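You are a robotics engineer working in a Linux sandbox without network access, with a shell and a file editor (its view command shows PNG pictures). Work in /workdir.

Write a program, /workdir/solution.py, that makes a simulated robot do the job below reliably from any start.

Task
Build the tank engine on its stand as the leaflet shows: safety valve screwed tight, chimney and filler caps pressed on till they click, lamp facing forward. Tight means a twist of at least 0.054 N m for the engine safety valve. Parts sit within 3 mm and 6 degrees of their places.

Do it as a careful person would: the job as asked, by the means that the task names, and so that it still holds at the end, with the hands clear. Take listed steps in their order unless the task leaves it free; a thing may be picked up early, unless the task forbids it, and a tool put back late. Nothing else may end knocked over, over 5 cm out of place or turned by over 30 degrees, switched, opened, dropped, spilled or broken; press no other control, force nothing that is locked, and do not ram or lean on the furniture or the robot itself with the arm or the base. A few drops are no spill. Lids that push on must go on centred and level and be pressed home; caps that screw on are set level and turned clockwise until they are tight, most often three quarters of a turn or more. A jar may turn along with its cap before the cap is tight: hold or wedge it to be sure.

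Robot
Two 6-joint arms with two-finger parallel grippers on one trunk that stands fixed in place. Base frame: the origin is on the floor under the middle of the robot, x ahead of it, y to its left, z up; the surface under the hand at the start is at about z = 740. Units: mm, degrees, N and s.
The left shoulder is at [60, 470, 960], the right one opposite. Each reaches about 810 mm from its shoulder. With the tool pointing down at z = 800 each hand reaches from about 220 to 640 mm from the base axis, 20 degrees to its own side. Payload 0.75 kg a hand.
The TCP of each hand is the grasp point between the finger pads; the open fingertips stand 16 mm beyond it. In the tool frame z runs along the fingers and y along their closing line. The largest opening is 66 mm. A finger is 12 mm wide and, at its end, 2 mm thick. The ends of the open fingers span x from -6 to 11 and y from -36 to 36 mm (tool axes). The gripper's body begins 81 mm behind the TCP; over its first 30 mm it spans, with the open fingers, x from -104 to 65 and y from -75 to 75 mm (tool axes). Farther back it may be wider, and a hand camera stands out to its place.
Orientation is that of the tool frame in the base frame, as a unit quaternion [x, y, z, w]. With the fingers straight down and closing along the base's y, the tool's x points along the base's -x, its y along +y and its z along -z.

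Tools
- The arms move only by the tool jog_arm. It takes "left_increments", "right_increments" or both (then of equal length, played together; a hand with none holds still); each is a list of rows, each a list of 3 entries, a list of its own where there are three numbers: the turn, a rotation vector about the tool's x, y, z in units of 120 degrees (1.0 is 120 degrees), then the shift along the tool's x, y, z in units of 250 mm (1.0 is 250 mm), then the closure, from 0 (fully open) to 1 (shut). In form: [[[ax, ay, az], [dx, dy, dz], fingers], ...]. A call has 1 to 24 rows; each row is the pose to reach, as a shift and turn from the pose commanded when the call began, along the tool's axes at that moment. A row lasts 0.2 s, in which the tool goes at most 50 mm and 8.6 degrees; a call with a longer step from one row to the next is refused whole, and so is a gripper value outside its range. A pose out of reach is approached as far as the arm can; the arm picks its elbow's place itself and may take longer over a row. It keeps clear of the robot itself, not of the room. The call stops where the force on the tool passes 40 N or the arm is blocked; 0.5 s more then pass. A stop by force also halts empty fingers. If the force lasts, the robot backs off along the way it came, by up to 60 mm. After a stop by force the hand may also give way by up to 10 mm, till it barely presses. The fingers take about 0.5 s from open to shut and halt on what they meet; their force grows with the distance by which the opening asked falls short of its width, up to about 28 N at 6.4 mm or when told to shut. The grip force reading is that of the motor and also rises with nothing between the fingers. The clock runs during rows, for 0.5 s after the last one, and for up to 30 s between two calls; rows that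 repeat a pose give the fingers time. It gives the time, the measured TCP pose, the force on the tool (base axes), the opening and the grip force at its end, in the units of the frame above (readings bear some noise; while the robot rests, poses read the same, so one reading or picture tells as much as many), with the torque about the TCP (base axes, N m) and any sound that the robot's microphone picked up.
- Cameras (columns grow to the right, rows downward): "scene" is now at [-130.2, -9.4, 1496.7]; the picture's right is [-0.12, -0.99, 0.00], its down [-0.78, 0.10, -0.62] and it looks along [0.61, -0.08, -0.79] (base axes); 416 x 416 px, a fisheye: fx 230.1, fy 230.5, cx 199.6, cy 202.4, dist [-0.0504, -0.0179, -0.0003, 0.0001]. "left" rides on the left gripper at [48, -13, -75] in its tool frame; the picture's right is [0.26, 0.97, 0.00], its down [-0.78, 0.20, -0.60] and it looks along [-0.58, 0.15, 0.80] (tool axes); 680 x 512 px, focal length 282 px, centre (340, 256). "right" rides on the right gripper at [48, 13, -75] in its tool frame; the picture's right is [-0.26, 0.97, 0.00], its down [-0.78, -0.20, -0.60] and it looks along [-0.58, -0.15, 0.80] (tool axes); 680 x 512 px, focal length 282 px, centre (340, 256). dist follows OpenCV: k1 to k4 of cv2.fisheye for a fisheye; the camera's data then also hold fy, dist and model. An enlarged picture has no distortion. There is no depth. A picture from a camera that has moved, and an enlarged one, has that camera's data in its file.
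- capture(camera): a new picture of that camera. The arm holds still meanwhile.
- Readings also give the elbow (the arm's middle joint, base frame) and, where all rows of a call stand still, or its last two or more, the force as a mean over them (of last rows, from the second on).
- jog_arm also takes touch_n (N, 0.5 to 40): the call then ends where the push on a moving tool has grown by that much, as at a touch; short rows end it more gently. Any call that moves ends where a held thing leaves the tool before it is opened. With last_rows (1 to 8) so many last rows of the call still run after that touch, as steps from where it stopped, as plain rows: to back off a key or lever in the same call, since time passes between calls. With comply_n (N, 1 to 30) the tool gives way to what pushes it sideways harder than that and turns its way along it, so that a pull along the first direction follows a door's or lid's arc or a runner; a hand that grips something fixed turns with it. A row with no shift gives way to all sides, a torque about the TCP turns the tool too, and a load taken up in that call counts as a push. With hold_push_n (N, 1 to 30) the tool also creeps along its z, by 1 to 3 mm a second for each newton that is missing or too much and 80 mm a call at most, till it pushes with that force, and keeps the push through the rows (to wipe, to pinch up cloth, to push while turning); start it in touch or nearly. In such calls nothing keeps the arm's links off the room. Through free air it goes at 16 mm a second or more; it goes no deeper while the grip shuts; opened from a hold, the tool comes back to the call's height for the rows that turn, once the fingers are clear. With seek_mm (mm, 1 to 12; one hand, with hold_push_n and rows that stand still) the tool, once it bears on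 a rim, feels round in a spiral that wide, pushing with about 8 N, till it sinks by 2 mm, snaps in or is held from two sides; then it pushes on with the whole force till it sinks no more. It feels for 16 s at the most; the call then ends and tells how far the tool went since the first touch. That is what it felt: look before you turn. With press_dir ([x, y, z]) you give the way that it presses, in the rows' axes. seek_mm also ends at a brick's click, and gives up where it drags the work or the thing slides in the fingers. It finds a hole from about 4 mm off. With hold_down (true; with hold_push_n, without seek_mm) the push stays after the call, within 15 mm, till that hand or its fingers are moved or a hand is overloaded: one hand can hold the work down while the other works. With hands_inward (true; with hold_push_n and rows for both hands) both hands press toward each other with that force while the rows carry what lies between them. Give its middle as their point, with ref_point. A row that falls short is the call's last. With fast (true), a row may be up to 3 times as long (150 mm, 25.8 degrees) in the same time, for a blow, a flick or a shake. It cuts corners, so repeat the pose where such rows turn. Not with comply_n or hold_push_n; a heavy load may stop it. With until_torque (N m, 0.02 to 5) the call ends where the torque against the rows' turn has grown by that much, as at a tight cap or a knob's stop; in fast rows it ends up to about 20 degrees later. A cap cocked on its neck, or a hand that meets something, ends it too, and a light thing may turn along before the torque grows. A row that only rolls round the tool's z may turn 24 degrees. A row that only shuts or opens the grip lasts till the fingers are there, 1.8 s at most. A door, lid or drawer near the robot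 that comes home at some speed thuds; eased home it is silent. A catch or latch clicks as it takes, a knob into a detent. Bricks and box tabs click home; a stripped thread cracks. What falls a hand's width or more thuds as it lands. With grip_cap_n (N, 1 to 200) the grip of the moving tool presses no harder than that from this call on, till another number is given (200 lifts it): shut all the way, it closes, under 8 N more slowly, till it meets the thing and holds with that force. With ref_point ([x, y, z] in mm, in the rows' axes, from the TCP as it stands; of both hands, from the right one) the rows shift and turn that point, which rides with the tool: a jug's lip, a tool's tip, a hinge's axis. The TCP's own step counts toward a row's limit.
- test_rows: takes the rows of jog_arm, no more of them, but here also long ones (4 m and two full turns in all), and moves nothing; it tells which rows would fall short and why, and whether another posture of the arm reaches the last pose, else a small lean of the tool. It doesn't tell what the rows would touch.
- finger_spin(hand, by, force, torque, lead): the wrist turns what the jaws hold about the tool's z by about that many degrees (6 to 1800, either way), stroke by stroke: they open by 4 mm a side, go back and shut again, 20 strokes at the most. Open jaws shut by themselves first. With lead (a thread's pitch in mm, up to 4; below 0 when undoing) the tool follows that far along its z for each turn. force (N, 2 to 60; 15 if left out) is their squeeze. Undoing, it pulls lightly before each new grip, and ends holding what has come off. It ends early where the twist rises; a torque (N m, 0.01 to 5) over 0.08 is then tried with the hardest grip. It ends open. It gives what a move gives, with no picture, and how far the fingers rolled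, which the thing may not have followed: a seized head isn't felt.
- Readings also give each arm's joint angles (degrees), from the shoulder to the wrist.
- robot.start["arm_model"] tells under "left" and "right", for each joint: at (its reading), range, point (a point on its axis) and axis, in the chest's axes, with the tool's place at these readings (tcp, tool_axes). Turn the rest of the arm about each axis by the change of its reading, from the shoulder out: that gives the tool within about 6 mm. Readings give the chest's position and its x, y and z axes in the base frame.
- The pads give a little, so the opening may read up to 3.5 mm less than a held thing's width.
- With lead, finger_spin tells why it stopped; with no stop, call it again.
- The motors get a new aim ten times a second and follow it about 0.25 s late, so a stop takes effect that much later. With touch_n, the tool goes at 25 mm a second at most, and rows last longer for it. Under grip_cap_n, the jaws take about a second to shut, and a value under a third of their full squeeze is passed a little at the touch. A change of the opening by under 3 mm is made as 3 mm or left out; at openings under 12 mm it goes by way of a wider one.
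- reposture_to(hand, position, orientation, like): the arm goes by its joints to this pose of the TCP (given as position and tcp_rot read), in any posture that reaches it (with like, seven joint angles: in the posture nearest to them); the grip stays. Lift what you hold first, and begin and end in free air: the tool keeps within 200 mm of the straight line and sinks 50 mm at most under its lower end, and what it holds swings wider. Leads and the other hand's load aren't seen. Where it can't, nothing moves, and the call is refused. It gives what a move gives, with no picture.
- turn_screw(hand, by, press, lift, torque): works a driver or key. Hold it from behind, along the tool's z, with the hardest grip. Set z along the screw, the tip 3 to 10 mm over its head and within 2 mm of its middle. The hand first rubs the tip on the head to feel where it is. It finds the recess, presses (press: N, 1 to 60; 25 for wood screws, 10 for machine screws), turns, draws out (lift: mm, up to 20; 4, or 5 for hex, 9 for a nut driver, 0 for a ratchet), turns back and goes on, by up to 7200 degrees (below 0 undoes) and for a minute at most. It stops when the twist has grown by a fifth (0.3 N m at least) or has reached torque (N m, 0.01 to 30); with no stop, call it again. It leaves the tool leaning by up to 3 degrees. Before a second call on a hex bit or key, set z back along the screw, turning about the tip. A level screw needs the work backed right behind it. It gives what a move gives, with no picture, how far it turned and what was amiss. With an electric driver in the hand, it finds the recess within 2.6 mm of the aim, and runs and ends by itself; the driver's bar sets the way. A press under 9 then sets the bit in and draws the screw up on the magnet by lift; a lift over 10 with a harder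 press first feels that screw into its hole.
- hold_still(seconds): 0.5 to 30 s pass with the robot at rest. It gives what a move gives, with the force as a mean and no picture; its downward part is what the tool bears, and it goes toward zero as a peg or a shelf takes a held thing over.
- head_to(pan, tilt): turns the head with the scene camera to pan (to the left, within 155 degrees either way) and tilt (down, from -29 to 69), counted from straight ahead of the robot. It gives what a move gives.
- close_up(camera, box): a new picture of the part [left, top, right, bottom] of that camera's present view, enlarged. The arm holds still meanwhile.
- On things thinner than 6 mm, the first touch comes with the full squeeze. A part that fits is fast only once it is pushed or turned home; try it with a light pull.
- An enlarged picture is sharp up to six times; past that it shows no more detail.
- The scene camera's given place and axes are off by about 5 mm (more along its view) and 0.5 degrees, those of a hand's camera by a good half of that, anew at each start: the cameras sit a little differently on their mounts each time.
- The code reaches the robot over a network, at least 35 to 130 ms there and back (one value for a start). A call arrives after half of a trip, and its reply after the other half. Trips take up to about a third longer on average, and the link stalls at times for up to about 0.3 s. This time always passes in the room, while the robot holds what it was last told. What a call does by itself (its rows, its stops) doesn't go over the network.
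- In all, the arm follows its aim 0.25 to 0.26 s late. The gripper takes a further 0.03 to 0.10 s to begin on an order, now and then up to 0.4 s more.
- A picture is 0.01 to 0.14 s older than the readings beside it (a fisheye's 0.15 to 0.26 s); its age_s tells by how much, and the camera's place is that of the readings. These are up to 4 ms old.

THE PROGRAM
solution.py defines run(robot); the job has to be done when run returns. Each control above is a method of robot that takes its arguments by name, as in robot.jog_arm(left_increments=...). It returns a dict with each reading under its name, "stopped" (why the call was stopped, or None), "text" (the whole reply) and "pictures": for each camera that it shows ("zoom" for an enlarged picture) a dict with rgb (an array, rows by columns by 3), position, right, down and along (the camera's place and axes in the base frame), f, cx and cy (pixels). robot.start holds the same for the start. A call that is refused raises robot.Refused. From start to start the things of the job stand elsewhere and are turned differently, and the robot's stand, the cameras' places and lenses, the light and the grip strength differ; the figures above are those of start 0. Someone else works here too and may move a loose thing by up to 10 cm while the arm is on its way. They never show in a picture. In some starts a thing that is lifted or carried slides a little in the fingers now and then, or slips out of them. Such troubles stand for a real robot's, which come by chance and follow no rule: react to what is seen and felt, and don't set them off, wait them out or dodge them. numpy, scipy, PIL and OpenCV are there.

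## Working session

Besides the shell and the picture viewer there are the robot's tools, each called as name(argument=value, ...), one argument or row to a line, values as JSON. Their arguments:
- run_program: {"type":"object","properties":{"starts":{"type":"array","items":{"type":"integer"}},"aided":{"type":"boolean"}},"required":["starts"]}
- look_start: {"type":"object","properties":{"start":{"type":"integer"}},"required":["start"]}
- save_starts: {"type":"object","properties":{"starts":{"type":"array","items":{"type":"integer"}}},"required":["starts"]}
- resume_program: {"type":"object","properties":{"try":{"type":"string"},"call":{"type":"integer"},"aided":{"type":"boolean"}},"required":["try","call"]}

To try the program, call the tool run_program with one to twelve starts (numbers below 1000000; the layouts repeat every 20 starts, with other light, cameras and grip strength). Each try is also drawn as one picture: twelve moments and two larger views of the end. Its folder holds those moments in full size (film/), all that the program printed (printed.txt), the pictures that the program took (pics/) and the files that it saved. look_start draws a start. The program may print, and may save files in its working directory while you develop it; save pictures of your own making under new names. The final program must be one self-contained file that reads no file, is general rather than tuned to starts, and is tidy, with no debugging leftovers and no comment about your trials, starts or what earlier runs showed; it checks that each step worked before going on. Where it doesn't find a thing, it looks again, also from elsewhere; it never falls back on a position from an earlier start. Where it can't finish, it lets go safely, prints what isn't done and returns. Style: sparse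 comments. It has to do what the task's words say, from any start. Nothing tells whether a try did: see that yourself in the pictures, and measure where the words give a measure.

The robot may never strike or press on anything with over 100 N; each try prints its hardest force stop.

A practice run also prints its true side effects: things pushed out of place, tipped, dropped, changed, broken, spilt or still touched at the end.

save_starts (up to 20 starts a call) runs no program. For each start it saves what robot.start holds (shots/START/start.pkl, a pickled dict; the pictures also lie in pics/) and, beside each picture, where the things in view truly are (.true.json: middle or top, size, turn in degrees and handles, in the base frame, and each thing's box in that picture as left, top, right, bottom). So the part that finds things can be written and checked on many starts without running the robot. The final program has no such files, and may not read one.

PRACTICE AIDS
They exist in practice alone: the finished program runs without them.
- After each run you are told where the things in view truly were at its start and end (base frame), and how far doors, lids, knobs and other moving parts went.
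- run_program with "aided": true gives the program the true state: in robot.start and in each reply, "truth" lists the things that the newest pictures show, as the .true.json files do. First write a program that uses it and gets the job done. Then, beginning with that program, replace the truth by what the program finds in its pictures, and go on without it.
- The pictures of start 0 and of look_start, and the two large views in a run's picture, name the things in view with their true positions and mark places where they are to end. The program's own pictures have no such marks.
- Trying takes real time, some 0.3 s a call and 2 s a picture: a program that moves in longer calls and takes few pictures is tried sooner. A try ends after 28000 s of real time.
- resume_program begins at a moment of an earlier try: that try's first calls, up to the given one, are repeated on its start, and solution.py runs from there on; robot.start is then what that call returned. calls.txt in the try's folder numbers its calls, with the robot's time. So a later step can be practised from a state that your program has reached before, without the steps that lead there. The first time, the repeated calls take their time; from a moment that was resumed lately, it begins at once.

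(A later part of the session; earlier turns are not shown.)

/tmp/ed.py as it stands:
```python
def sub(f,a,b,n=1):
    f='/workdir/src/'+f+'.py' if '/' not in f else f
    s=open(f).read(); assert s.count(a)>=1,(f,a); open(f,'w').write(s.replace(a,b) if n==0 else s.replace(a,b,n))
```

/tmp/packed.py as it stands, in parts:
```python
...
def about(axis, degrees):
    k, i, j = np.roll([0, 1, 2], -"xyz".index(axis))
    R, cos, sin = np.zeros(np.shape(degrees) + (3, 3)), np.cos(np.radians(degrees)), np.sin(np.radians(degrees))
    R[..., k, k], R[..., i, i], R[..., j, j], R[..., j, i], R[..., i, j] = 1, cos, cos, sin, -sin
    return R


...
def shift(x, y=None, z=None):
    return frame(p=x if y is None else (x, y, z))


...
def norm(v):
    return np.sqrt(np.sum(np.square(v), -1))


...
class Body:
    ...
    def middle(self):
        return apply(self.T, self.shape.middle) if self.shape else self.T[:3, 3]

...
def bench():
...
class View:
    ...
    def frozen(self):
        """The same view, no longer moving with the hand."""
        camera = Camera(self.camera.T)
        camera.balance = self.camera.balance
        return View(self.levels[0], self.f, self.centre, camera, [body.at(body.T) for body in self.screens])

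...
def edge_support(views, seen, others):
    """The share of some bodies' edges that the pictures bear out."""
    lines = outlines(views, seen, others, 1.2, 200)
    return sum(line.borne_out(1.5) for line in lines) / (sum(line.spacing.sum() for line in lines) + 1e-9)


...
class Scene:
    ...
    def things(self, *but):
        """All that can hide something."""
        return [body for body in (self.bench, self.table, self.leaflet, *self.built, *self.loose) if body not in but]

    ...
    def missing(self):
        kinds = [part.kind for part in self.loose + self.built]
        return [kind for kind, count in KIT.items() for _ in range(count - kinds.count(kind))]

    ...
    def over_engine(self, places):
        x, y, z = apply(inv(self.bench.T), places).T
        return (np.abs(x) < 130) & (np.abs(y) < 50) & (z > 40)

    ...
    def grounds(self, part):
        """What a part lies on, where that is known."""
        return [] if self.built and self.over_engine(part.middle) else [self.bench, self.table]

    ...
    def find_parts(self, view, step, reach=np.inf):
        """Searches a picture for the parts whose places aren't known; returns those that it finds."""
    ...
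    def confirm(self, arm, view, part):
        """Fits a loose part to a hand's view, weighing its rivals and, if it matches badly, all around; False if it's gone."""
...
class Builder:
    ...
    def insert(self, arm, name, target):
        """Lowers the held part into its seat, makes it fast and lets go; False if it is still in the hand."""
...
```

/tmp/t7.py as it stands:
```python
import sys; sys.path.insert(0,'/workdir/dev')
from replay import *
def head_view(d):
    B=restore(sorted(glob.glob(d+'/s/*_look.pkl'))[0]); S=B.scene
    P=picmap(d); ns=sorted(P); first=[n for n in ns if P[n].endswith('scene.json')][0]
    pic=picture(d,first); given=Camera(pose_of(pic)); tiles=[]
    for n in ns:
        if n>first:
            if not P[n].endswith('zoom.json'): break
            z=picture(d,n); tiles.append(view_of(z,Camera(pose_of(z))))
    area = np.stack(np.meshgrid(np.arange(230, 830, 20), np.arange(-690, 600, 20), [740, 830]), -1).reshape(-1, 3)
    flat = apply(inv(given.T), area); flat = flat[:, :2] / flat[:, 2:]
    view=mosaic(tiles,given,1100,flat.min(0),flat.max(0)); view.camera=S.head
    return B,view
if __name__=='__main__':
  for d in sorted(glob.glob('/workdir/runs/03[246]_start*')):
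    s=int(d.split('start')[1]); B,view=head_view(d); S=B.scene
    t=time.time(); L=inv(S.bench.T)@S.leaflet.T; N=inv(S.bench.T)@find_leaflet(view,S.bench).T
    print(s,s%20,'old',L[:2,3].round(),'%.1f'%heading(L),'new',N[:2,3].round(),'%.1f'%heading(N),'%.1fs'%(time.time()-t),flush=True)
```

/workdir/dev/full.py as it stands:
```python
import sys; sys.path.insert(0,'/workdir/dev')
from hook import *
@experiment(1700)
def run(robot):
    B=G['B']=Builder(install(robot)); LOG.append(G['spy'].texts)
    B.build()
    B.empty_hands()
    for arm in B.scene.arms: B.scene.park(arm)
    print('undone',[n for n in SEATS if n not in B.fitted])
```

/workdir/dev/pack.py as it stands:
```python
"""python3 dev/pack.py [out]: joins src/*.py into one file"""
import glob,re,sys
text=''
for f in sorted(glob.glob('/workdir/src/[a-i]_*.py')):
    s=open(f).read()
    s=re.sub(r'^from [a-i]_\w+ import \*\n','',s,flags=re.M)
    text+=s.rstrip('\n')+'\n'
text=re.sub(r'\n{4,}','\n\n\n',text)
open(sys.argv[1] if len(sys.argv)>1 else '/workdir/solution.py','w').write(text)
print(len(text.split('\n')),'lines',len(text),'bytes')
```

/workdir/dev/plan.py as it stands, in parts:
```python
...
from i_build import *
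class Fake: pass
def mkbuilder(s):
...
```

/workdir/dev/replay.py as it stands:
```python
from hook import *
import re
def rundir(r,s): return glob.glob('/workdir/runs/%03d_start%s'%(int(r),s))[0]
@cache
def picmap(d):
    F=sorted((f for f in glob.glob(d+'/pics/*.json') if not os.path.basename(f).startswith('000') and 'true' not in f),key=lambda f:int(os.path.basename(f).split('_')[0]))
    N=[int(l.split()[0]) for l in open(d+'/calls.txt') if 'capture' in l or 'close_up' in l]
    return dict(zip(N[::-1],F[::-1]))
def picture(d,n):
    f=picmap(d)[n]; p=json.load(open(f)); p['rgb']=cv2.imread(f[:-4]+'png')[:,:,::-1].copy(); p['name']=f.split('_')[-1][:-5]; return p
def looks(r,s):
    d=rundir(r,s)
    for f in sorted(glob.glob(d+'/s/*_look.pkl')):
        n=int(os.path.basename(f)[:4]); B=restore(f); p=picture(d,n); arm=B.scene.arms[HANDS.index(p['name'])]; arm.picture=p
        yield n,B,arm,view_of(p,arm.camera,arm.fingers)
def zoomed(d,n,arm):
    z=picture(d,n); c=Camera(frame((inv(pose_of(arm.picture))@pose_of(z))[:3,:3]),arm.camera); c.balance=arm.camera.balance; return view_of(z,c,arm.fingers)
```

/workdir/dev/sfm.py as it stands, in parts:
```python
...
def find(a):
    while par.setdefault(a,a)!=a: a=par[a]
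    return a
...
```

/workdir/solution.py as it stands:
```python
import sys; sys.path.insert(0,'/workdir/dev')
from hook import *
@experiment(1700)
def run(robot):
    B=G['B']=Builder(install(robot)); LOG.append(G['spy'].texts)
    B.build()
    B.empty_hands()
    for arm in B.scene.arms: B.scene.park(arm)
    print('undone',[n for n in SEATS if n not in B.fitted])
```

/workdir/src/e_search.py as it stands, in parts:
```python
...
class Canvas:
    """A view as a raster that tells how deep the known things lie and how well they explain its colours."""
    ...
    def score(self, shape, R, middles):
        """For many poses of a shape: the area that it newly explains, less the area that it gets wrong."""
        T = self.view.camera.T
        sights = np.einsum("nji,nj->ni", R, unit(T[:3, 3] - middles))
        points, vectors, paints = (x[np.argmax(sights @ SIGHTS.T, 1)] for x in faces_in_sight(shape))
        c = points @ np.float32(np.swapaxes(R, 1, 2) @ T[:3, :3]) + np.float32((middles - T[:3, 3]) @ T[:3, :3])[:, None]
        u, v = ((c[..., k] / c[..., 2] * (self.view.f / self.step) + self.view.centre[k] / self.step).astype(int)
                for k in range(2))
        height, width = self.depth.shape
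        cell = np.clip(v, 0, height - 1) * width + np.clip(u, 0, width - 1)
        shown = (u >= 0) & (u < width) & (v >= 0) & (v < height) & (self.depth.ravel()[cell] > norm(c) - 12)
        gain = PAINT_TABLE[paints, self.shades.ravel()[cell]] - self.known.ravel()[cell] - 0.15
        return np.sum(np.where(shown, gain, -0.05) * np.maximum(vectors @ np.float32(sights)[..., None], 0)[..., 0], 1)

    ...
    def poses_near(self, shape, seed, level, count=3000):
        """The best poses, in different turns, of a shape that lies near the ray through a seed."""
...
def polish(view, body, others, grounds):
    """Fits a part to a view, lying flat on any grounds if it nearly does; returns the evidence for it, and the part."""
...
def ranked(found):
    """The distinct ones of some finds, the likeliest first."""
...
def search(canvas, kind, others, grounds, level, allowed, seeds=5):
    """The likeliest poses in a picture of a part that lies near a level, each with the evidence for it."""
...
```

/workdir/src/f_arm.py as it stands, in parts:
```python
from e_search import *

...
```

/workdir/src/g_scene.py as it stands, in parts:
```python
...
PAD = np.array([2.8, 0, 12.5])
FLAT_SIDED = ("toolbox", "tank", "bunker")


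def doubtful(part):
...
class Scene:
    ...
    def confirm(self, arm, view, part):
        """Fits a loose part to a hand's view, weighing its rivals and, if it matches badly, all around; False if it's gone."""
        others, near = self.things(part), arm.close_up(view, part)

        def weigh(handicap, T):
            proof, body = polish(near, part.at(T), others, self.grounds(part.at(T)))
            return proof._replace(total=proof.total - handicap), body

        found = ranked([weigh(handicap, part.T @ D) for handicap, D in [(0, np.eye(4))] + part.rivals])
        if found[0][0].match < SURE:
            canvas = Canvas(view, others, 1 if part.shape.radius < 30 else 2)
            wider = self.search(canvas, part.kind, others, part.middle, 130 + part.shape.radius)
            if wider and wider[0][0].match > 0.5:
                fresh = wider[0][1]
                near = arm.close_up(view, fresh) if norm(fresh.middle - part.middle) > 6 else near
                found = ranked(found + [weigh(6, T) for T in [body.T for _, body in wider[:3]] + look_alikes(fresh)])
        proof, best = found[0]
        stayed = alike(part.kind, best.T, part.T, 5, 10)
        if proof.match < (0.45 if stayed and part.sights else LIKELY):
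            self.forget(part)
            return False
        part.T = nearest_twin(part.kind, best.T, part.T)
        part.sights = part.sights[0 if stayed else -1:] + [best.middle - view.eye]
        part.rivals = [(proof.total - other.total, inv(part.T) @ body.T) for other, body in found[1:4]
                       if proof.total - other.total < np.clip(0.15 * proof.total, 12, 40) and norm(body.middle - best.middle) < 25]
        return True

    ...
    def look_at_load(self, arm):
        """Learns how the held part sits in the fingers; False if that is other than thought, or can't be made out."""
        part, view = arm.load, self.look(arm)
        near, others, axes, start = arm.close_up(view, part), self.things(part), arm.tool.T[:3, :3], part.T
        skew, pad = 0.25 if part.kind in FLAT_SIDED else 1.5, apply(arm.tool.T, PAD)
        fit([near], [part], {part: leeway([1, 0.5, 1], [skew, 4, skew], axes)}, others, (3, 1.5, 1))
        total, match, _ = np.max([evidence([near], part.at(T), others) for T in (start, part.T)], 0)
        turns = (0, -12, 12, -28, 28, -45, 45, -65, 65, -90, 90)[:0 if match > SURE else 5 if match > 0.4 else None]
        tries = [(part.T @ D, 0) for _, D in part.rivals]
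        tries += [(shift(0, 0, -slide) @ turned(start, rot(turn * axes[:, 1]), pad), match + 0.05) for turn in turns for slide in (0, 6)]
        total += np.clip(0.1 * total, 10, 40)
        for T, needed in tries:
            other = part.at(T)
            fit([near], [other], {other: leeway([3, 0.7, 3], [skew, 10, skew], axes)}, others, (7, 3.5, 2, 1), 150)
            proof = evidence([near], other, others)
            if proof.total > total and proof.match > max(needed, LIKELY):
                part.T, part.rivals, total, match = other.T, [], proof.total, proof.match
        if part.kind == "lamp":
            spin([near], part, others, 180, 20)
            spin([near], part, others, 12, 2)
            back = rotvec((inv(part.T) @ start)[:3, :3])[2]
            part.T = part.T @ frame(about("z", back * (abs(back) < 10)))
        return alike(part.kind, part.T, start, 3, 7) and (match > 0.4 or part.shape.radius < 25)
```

```bash
cd /workdir; python3 - <<'E'
import sys; sys.path.insert(0,'/tmp')
from ed import sub
sub('g_scene','''        turns = (0, -12, 12, -28, 28, -45, 45, -65, 65, -90, 90)[:0 if match > SURE else 5 if match > 0.4 else None]
''','''        sure = max(match, edge_support([near], [part], others)) > SURE
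        turns = (0, -12, 12, -28, 28, -45, 45, -65, 65, -90, 90)[:0 if sure else 5 if match > 0.4 else None]
''')
sub('g_scene','and (match > 0.4 or part.shape.radius < 25)','and (sure or match > 0.4 or part.shape.radius < 25)')
E
cat > /tmp/t8.py <<'E'
import sys; sys.path.insert(0,'/workdir/dev')
from replay import *
d=rundir(37,84); ims=[]
for n,B,arm,view in looks(37,84):
    S=B.scene
    if n in(345,348):
        part=[p for p in S.loose if p.kind=='toolbox'][0]; others=S.things(part); view=view.frozen(); C=Canvas(view,others,1); sh=part.shape
        print(S.bench.T[:3,3].round(),part.middle.round())
        for h in (61,):
            seeds=C.seeds(sh,S.bench.T[2,3]+h+6,lambda p:S.over_engine(p),6); print(seeds.round())
            for s in seeds[:3]:
                P=C.poses_near(sh,s,S.bench.T[2,3]+h); print([(round(float(a)),T[:3,3].round().tolist()) for a,T in P[:2]])
        T=shift(12,0,0)@part.T; pr,b=polish(view,part.at(T),others,[]); print(np.round(pr,2),b.middle.round(),C.score(sh,b.T[None,:3,:3],b.middle[None]))
        g=np.maximum(PAINT_TABLE[[RED,BLACK]].max(0)[C.shades]-C.known,0); ims.append(np.hstack([view.levels[0][:,:,::-1],np.uint8(np.dstack([g*255]*3))]))
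cv2.imwrite('/workdir/v/a.png',np.vstack(ims))
E
python3 /tmp/t8.py
```

```text
[ 490. -121.  747.] [455. -36. 816.]
[[ 522. -190.  814.]]
[(-11, [524.0, -200.0, 823.0]), (-13, [524.0, -196.0, 810.0])]
[89.18  0.85  0.99] [466. -36. 814.] [-146.92]
[ 490. -121.  747.] [449. -36. 811.]
[[ 463.  -33.  814.]
 [ 472. -114.  814.]]
[(-11, [463.0, -26.0, 809.0]), (-22, [468.0, -42.0, 808.0])]
[(-40, [477.0, -111.0, 811.0]), (-42, [468.0, -121.0, 811.0])]
[-81.67   0.18   0.67] [460. -33. 807.] [-589.55]
```

View /workdir/v/a.png

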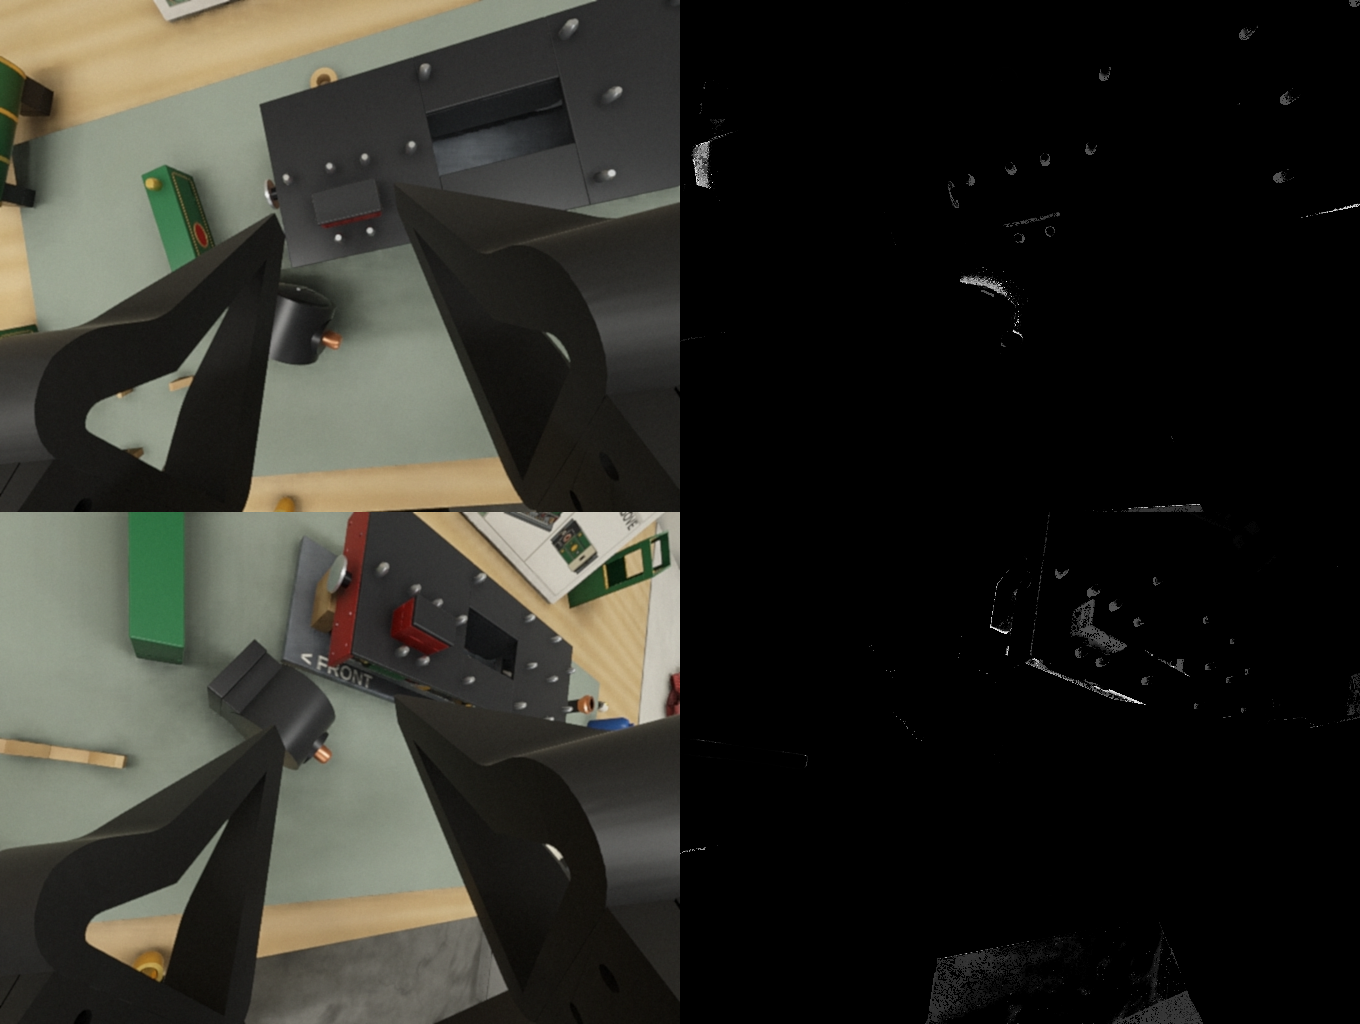

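```bash
cd /workdir; python3 - <<'E'
import sys; sys.path.insert(0,'/tmp')
from ed import sub
sub('e_search','''gain = PAINT_TABLE[paints, self.shades.ravel()[cell]] - self.known.ravel()[cell] - 0.15''','''gain = 1.11 * PAINT_TABLE[paints, self.shades.ravel()[cell]] - self.known.ravel()[cell] - 0.15''')
sub('g_scene','''            wider = self.search(canvas, part.kind, others, part.middle, 130 + part.shape.radius)
''','''            wider = self.search(canvas, part.kind, others, part.middle, 130 + part.shape.radius)
            if not self.grounds(part):
                wider += [polish(view, part.at(shift(step) @ part.T), others, []) for step in SPIRAL]
            wider = ranked([find for find in wider if find[0].share > 0.4])
''')
sub('g_scene','''FLAT_SIDED = ("toolbox", "tank", "bunker")
''','''FLAT_SIDED = ("toolbox", "tank", "bunker")
SPIRAL = about("z", 137.5 * np.arange(30))[:, 0] * 3.7 * np.sqrt(np.arange(1, 31))[:, None]
''')
E
cat > /tmp/t8.py <<'E'
import sys; sys.path.insert(0,'/workdir/dev'); sys.path.insert(0,'/tmp')
from replay import *
from t7 import head_view
for n,B,arm,view in looks(37,84):
    S=B.scene
    if n in(345,348):
        part=[p for p in S.loose if p.kind=='toolbox'][0]; view=view.frozen(); arm.close_up=lambda v,b:v; part.rivals=[]; t=time.time(); o=S.things(part)
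        w=S.search(Canvas(view,o,1),'toolbox',o,part.middle,150); print([(np.round(p,2).tolist(),b.middle.round().tolist()) for p,b in w[:2]])
        print(S.confirm(arm,view,part),part.middle.round(),part.T[2,2].round(2),time.time()-t)
for s in (84,90,99,96):
    B,hv=head_view(rundir(37,s)); S=B.scene; old=[(p.kind,p.middle) for p in S.loose]; S.loose=[]; f=S.find_parts(hv,2)
    print(s,'old',len(old),'new',len(f),'differ',[(p.kind,p.middle.round().tolist()) for p in f if not any(k==p.kind and norm(m-p.middle)<6 for k,m in old)],S.missing())
E
python3 /tmp/t8.py & sed -n 30,60p dev/plan.py; wait
```

```text
            except Stop: part,leg=B.got
            except Setback: m.append('FAIL'); leg=None; part=parts[0]; cost=99; break
            W[0]=WEIGHTS.get(part.kind,0); part.T=leg.target; m.append((part.kind+'>' if part.kind!=kind else '')+desc(leg)); cost=max(cost,leg.cost)
            if leg.final: break
        if not early:
            if not parts: part=Body(kind,SHAPES[kind],np.eye(4)); S.loose.append(part)
            part.T=B.seat_pose(name); B.adopt(part,name)
        if len(m)>2 or cost>verbose or m and early: msg.append(('[%s:%s]' if early else '%s:%s')%(name.replace(' ','')[:9],','.join(m)))
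    return ' '.join(msg)
if __name__=='__main__':
  t0=time.process_time(); print({k:len(grasps(k).tool) for k in KIT},time.process_time()-t0)
  for s in map(int,sys.argv[1:]):
    B=mkbuilder(s); t0=time.process_time(); m=simulate(B,15)
    print(s,B.scene.bench.T[:2,3].round(),'%.0fs'%(time.process_time()-t0),m,flush=True)
    import resource; print('  MB',resource.getrusage(0).ru_maxrss//1024) if os.environ.get('MEM') else 0
[([38.41, 0.69, 0.5], [424.0, 12.0, 759.0]), ([30.43, 0.65, 0.62], [426.0, 11.0, 761.0])]
True [466. -36. 814.] 1.0 2.5650534629821777
[([119.31, 0.7, 1.0], [465.0, -36.0, 817.0]), ([30.24, 0.56, 0.6], [453.0, -21.0, 768.0])]
True [466. -37. 816.] 1.0 3.2193894386291504
84 old 19 new 19 differ [] []
90 old 18 new 18 differ [('valve', [535.0, -111.0, 765.0]), ('cap', [585.0, 107.0, 755.0])] ['cap']
99 old 19 new 19 differ [] []
96 old 18 new 19 differ [('cab', [665.0, -134.0, 786.0]), ('bunker', [497.0, -279.0, 768.0])] []
```

```bash
cd /workdir; (timeout 170 python3 dev/plan.py 4 14 > /tmp/p1.txt 2>&1 &  timeout 170 python3 dev/plan.py 10 19 > /tmp/p2.txt 2>&1; wait); cat /tmp/p1.txt /tmp/p2.txt | cut -c1-700; python3 dev/pack.py; python3 -c "import solution"; sed -n 1,24p solution.py; rm -rf /tmp/src_038 __pycache__; cp -r src /tmp/src_038; sed -i 's/1700/9000/' dev/full.py
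```

```text
{'chassis': 132, 'cab': 1418, 'boiler': 4897, 'tank': 2136, 'roof': 998, 'smokebox': 3864, 'bunker': 576, 'gas tank': 216, 'wheelset': 14, 'chimney': 486, 'steam dome': 72, 'toolbox': 432, 'sand dome': 72, 'valve': 444, 'lamp': 6326, 'cap': 888} 5.442353318
Traceback (most recent call last):
  File "/workdir/dev/plan.py", line 42, in <module>
    B=mkbuilder(s); t0=time.process_time(); m=simulate(B,15)
  File "/workdir/dev/plan.py", line 6, in mkbuilder
    r=Fake(); r.start=pickle.load(open(f'/workdir/shots/{s}/start.pkl','rb')); Bd=Builder(r); S=Bd.scene
                                                                                  ~~~~~~~^^^
  File "/workdir/src/i_build.py", line 38, in __init__
    self.robot = Listener(robot)
                 ~~~~~~~~^^^^^^^
  File "/workdir/src/f_arm.py", line 25, in __init__
    self.robot, self.start, self.Refused, self.clicked = robot, robot.start, robot.Refused, False
                                                                             ^^^^^^^^^^^^^
AttributeError: 'Fake' object has no attribute 'Refused'
{'chassis': 132, 'cab': 1418, 'boiler': 4897, 'tank': 2136, 'roof': 998, 'smokebox': 3864, 'bunker': 576, 'gas tank': 216, 'wheelset': 14, 'chimney': 486, 'steam dome': 72, 'toolbox': 432, 'sand dome': 72, 'valve': 444, 'lamp': 6326, 'cap': 888} 5.609427928
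Traceback (most recent call last):
  File "/workdir/dev/plan.py", line 42, in <module>
    B=mkbuilder(s); t0=time.process_time(); m=simulate(B,15)
  File "/workdir/dev/plan.py", line 6, in mkbuilder
    r=Fake(); r.start=pickle.load(open(f'/workdir/shots/{s}/start.pkl','rb')); Bd=Builder(r); S=Bd.scene
                                                                                  ~~~~~~~^^^
  File "/workdir/src/i_build.py", line 38, in __init__
    self.robot = Listener(robot)
                 ~~~~~~~~^^^^^^^
  File "/workdir/src/f_arm.py", line 25, in __init__
    self.robot, self.start, self.Refused, self.clicked = robot, robot.start, robot.Refused, False
                                                                             ^^^^^^^^^^^^^
AttributeError: 'Fake' object has no attribute 'Refused'
2635 lines 137486 bytes
"""Builds the model tank engine on its stand, in the order of its leaflet."""
import re
from collections import namedtuple
from contextlib import suppress
from functools import cache

import cv2
import numpy as np
from scipy.linalg import block_diag
from scipy.spatial import ConvexHull
from scipy.spatial.transform import Rotation

HANDS = ("left", "right")
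UP = np.array([0.0, 0.0, 1.0])
RANDOM = np.random.default_rng(1)


# ---------------------------------------------------------------- frames

def rot(vector):
    """Rotation matrix (or a stack of them) of a rotation vector in degrees."""
    vector = np.array(vector, float)
    return Rotation.from_rotvec(vector.reshape(-1, 3), degrees=True).as_matrix().reshape(vector.shape + (3,))
```

```bash
cd /workdir; sed -i 's/^class Fake: pass/class Fake: Refused=KeyError/' dev/plan.py; (timeout 170 python3 dev/plan.py 4 14 > /tmp/p1.txt 2>&1 &  timeout 170 python3 dev/plan.py 10 19 > /tmp/p2.txt 2>&1; wait); grep -hv "^{" /tmp/p1.txt /tmp/p2.txt | cut -c1-600
```

```text
4 [ 480. -130.] 43s set() [chimney:R9/33/55] [safetyval:R12/11/15] [smokebox:(+0.7 -1.1)L24/43/40] lamp:R22/3/6,L16/35/55,L1/25/25
14 [ 530. -180.] 95s {'lamp'} [lamp:R38/36/35] [chimney:R11/29/19] [leftfille:R12/13/20] [cab:R5/5/5] [smokebox:(+1.0 -1.1)R21/52/52]
10 [480. -30.] 113s set() [chimney:R10/31/50] [leftfille:L8/20/20,R9/10/10] [safetyval:L13/12/20] [smokebox:(-0.8 -2.5)L5/5/5] [lamp:R6/25/25]
```

```bash
cd /workdir; cp solution.py /tmp/packed_038.py; cp dev/full.py solution.py; cat solution.py
```

```text
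import sys; sys.path.insert(0,'/workdir/dev')
from hook import *
@experiment(9000)
def run(robot):
    B=G['B']=Builder(install(robot)); LOG.append(G['spy'].texts)
    B.build()
    B.empty_hands()
    for arm in B.scene.arms: B.scene.park(arm)
    print('undone',[n for n in SEATS if n not in B.fitted])
```

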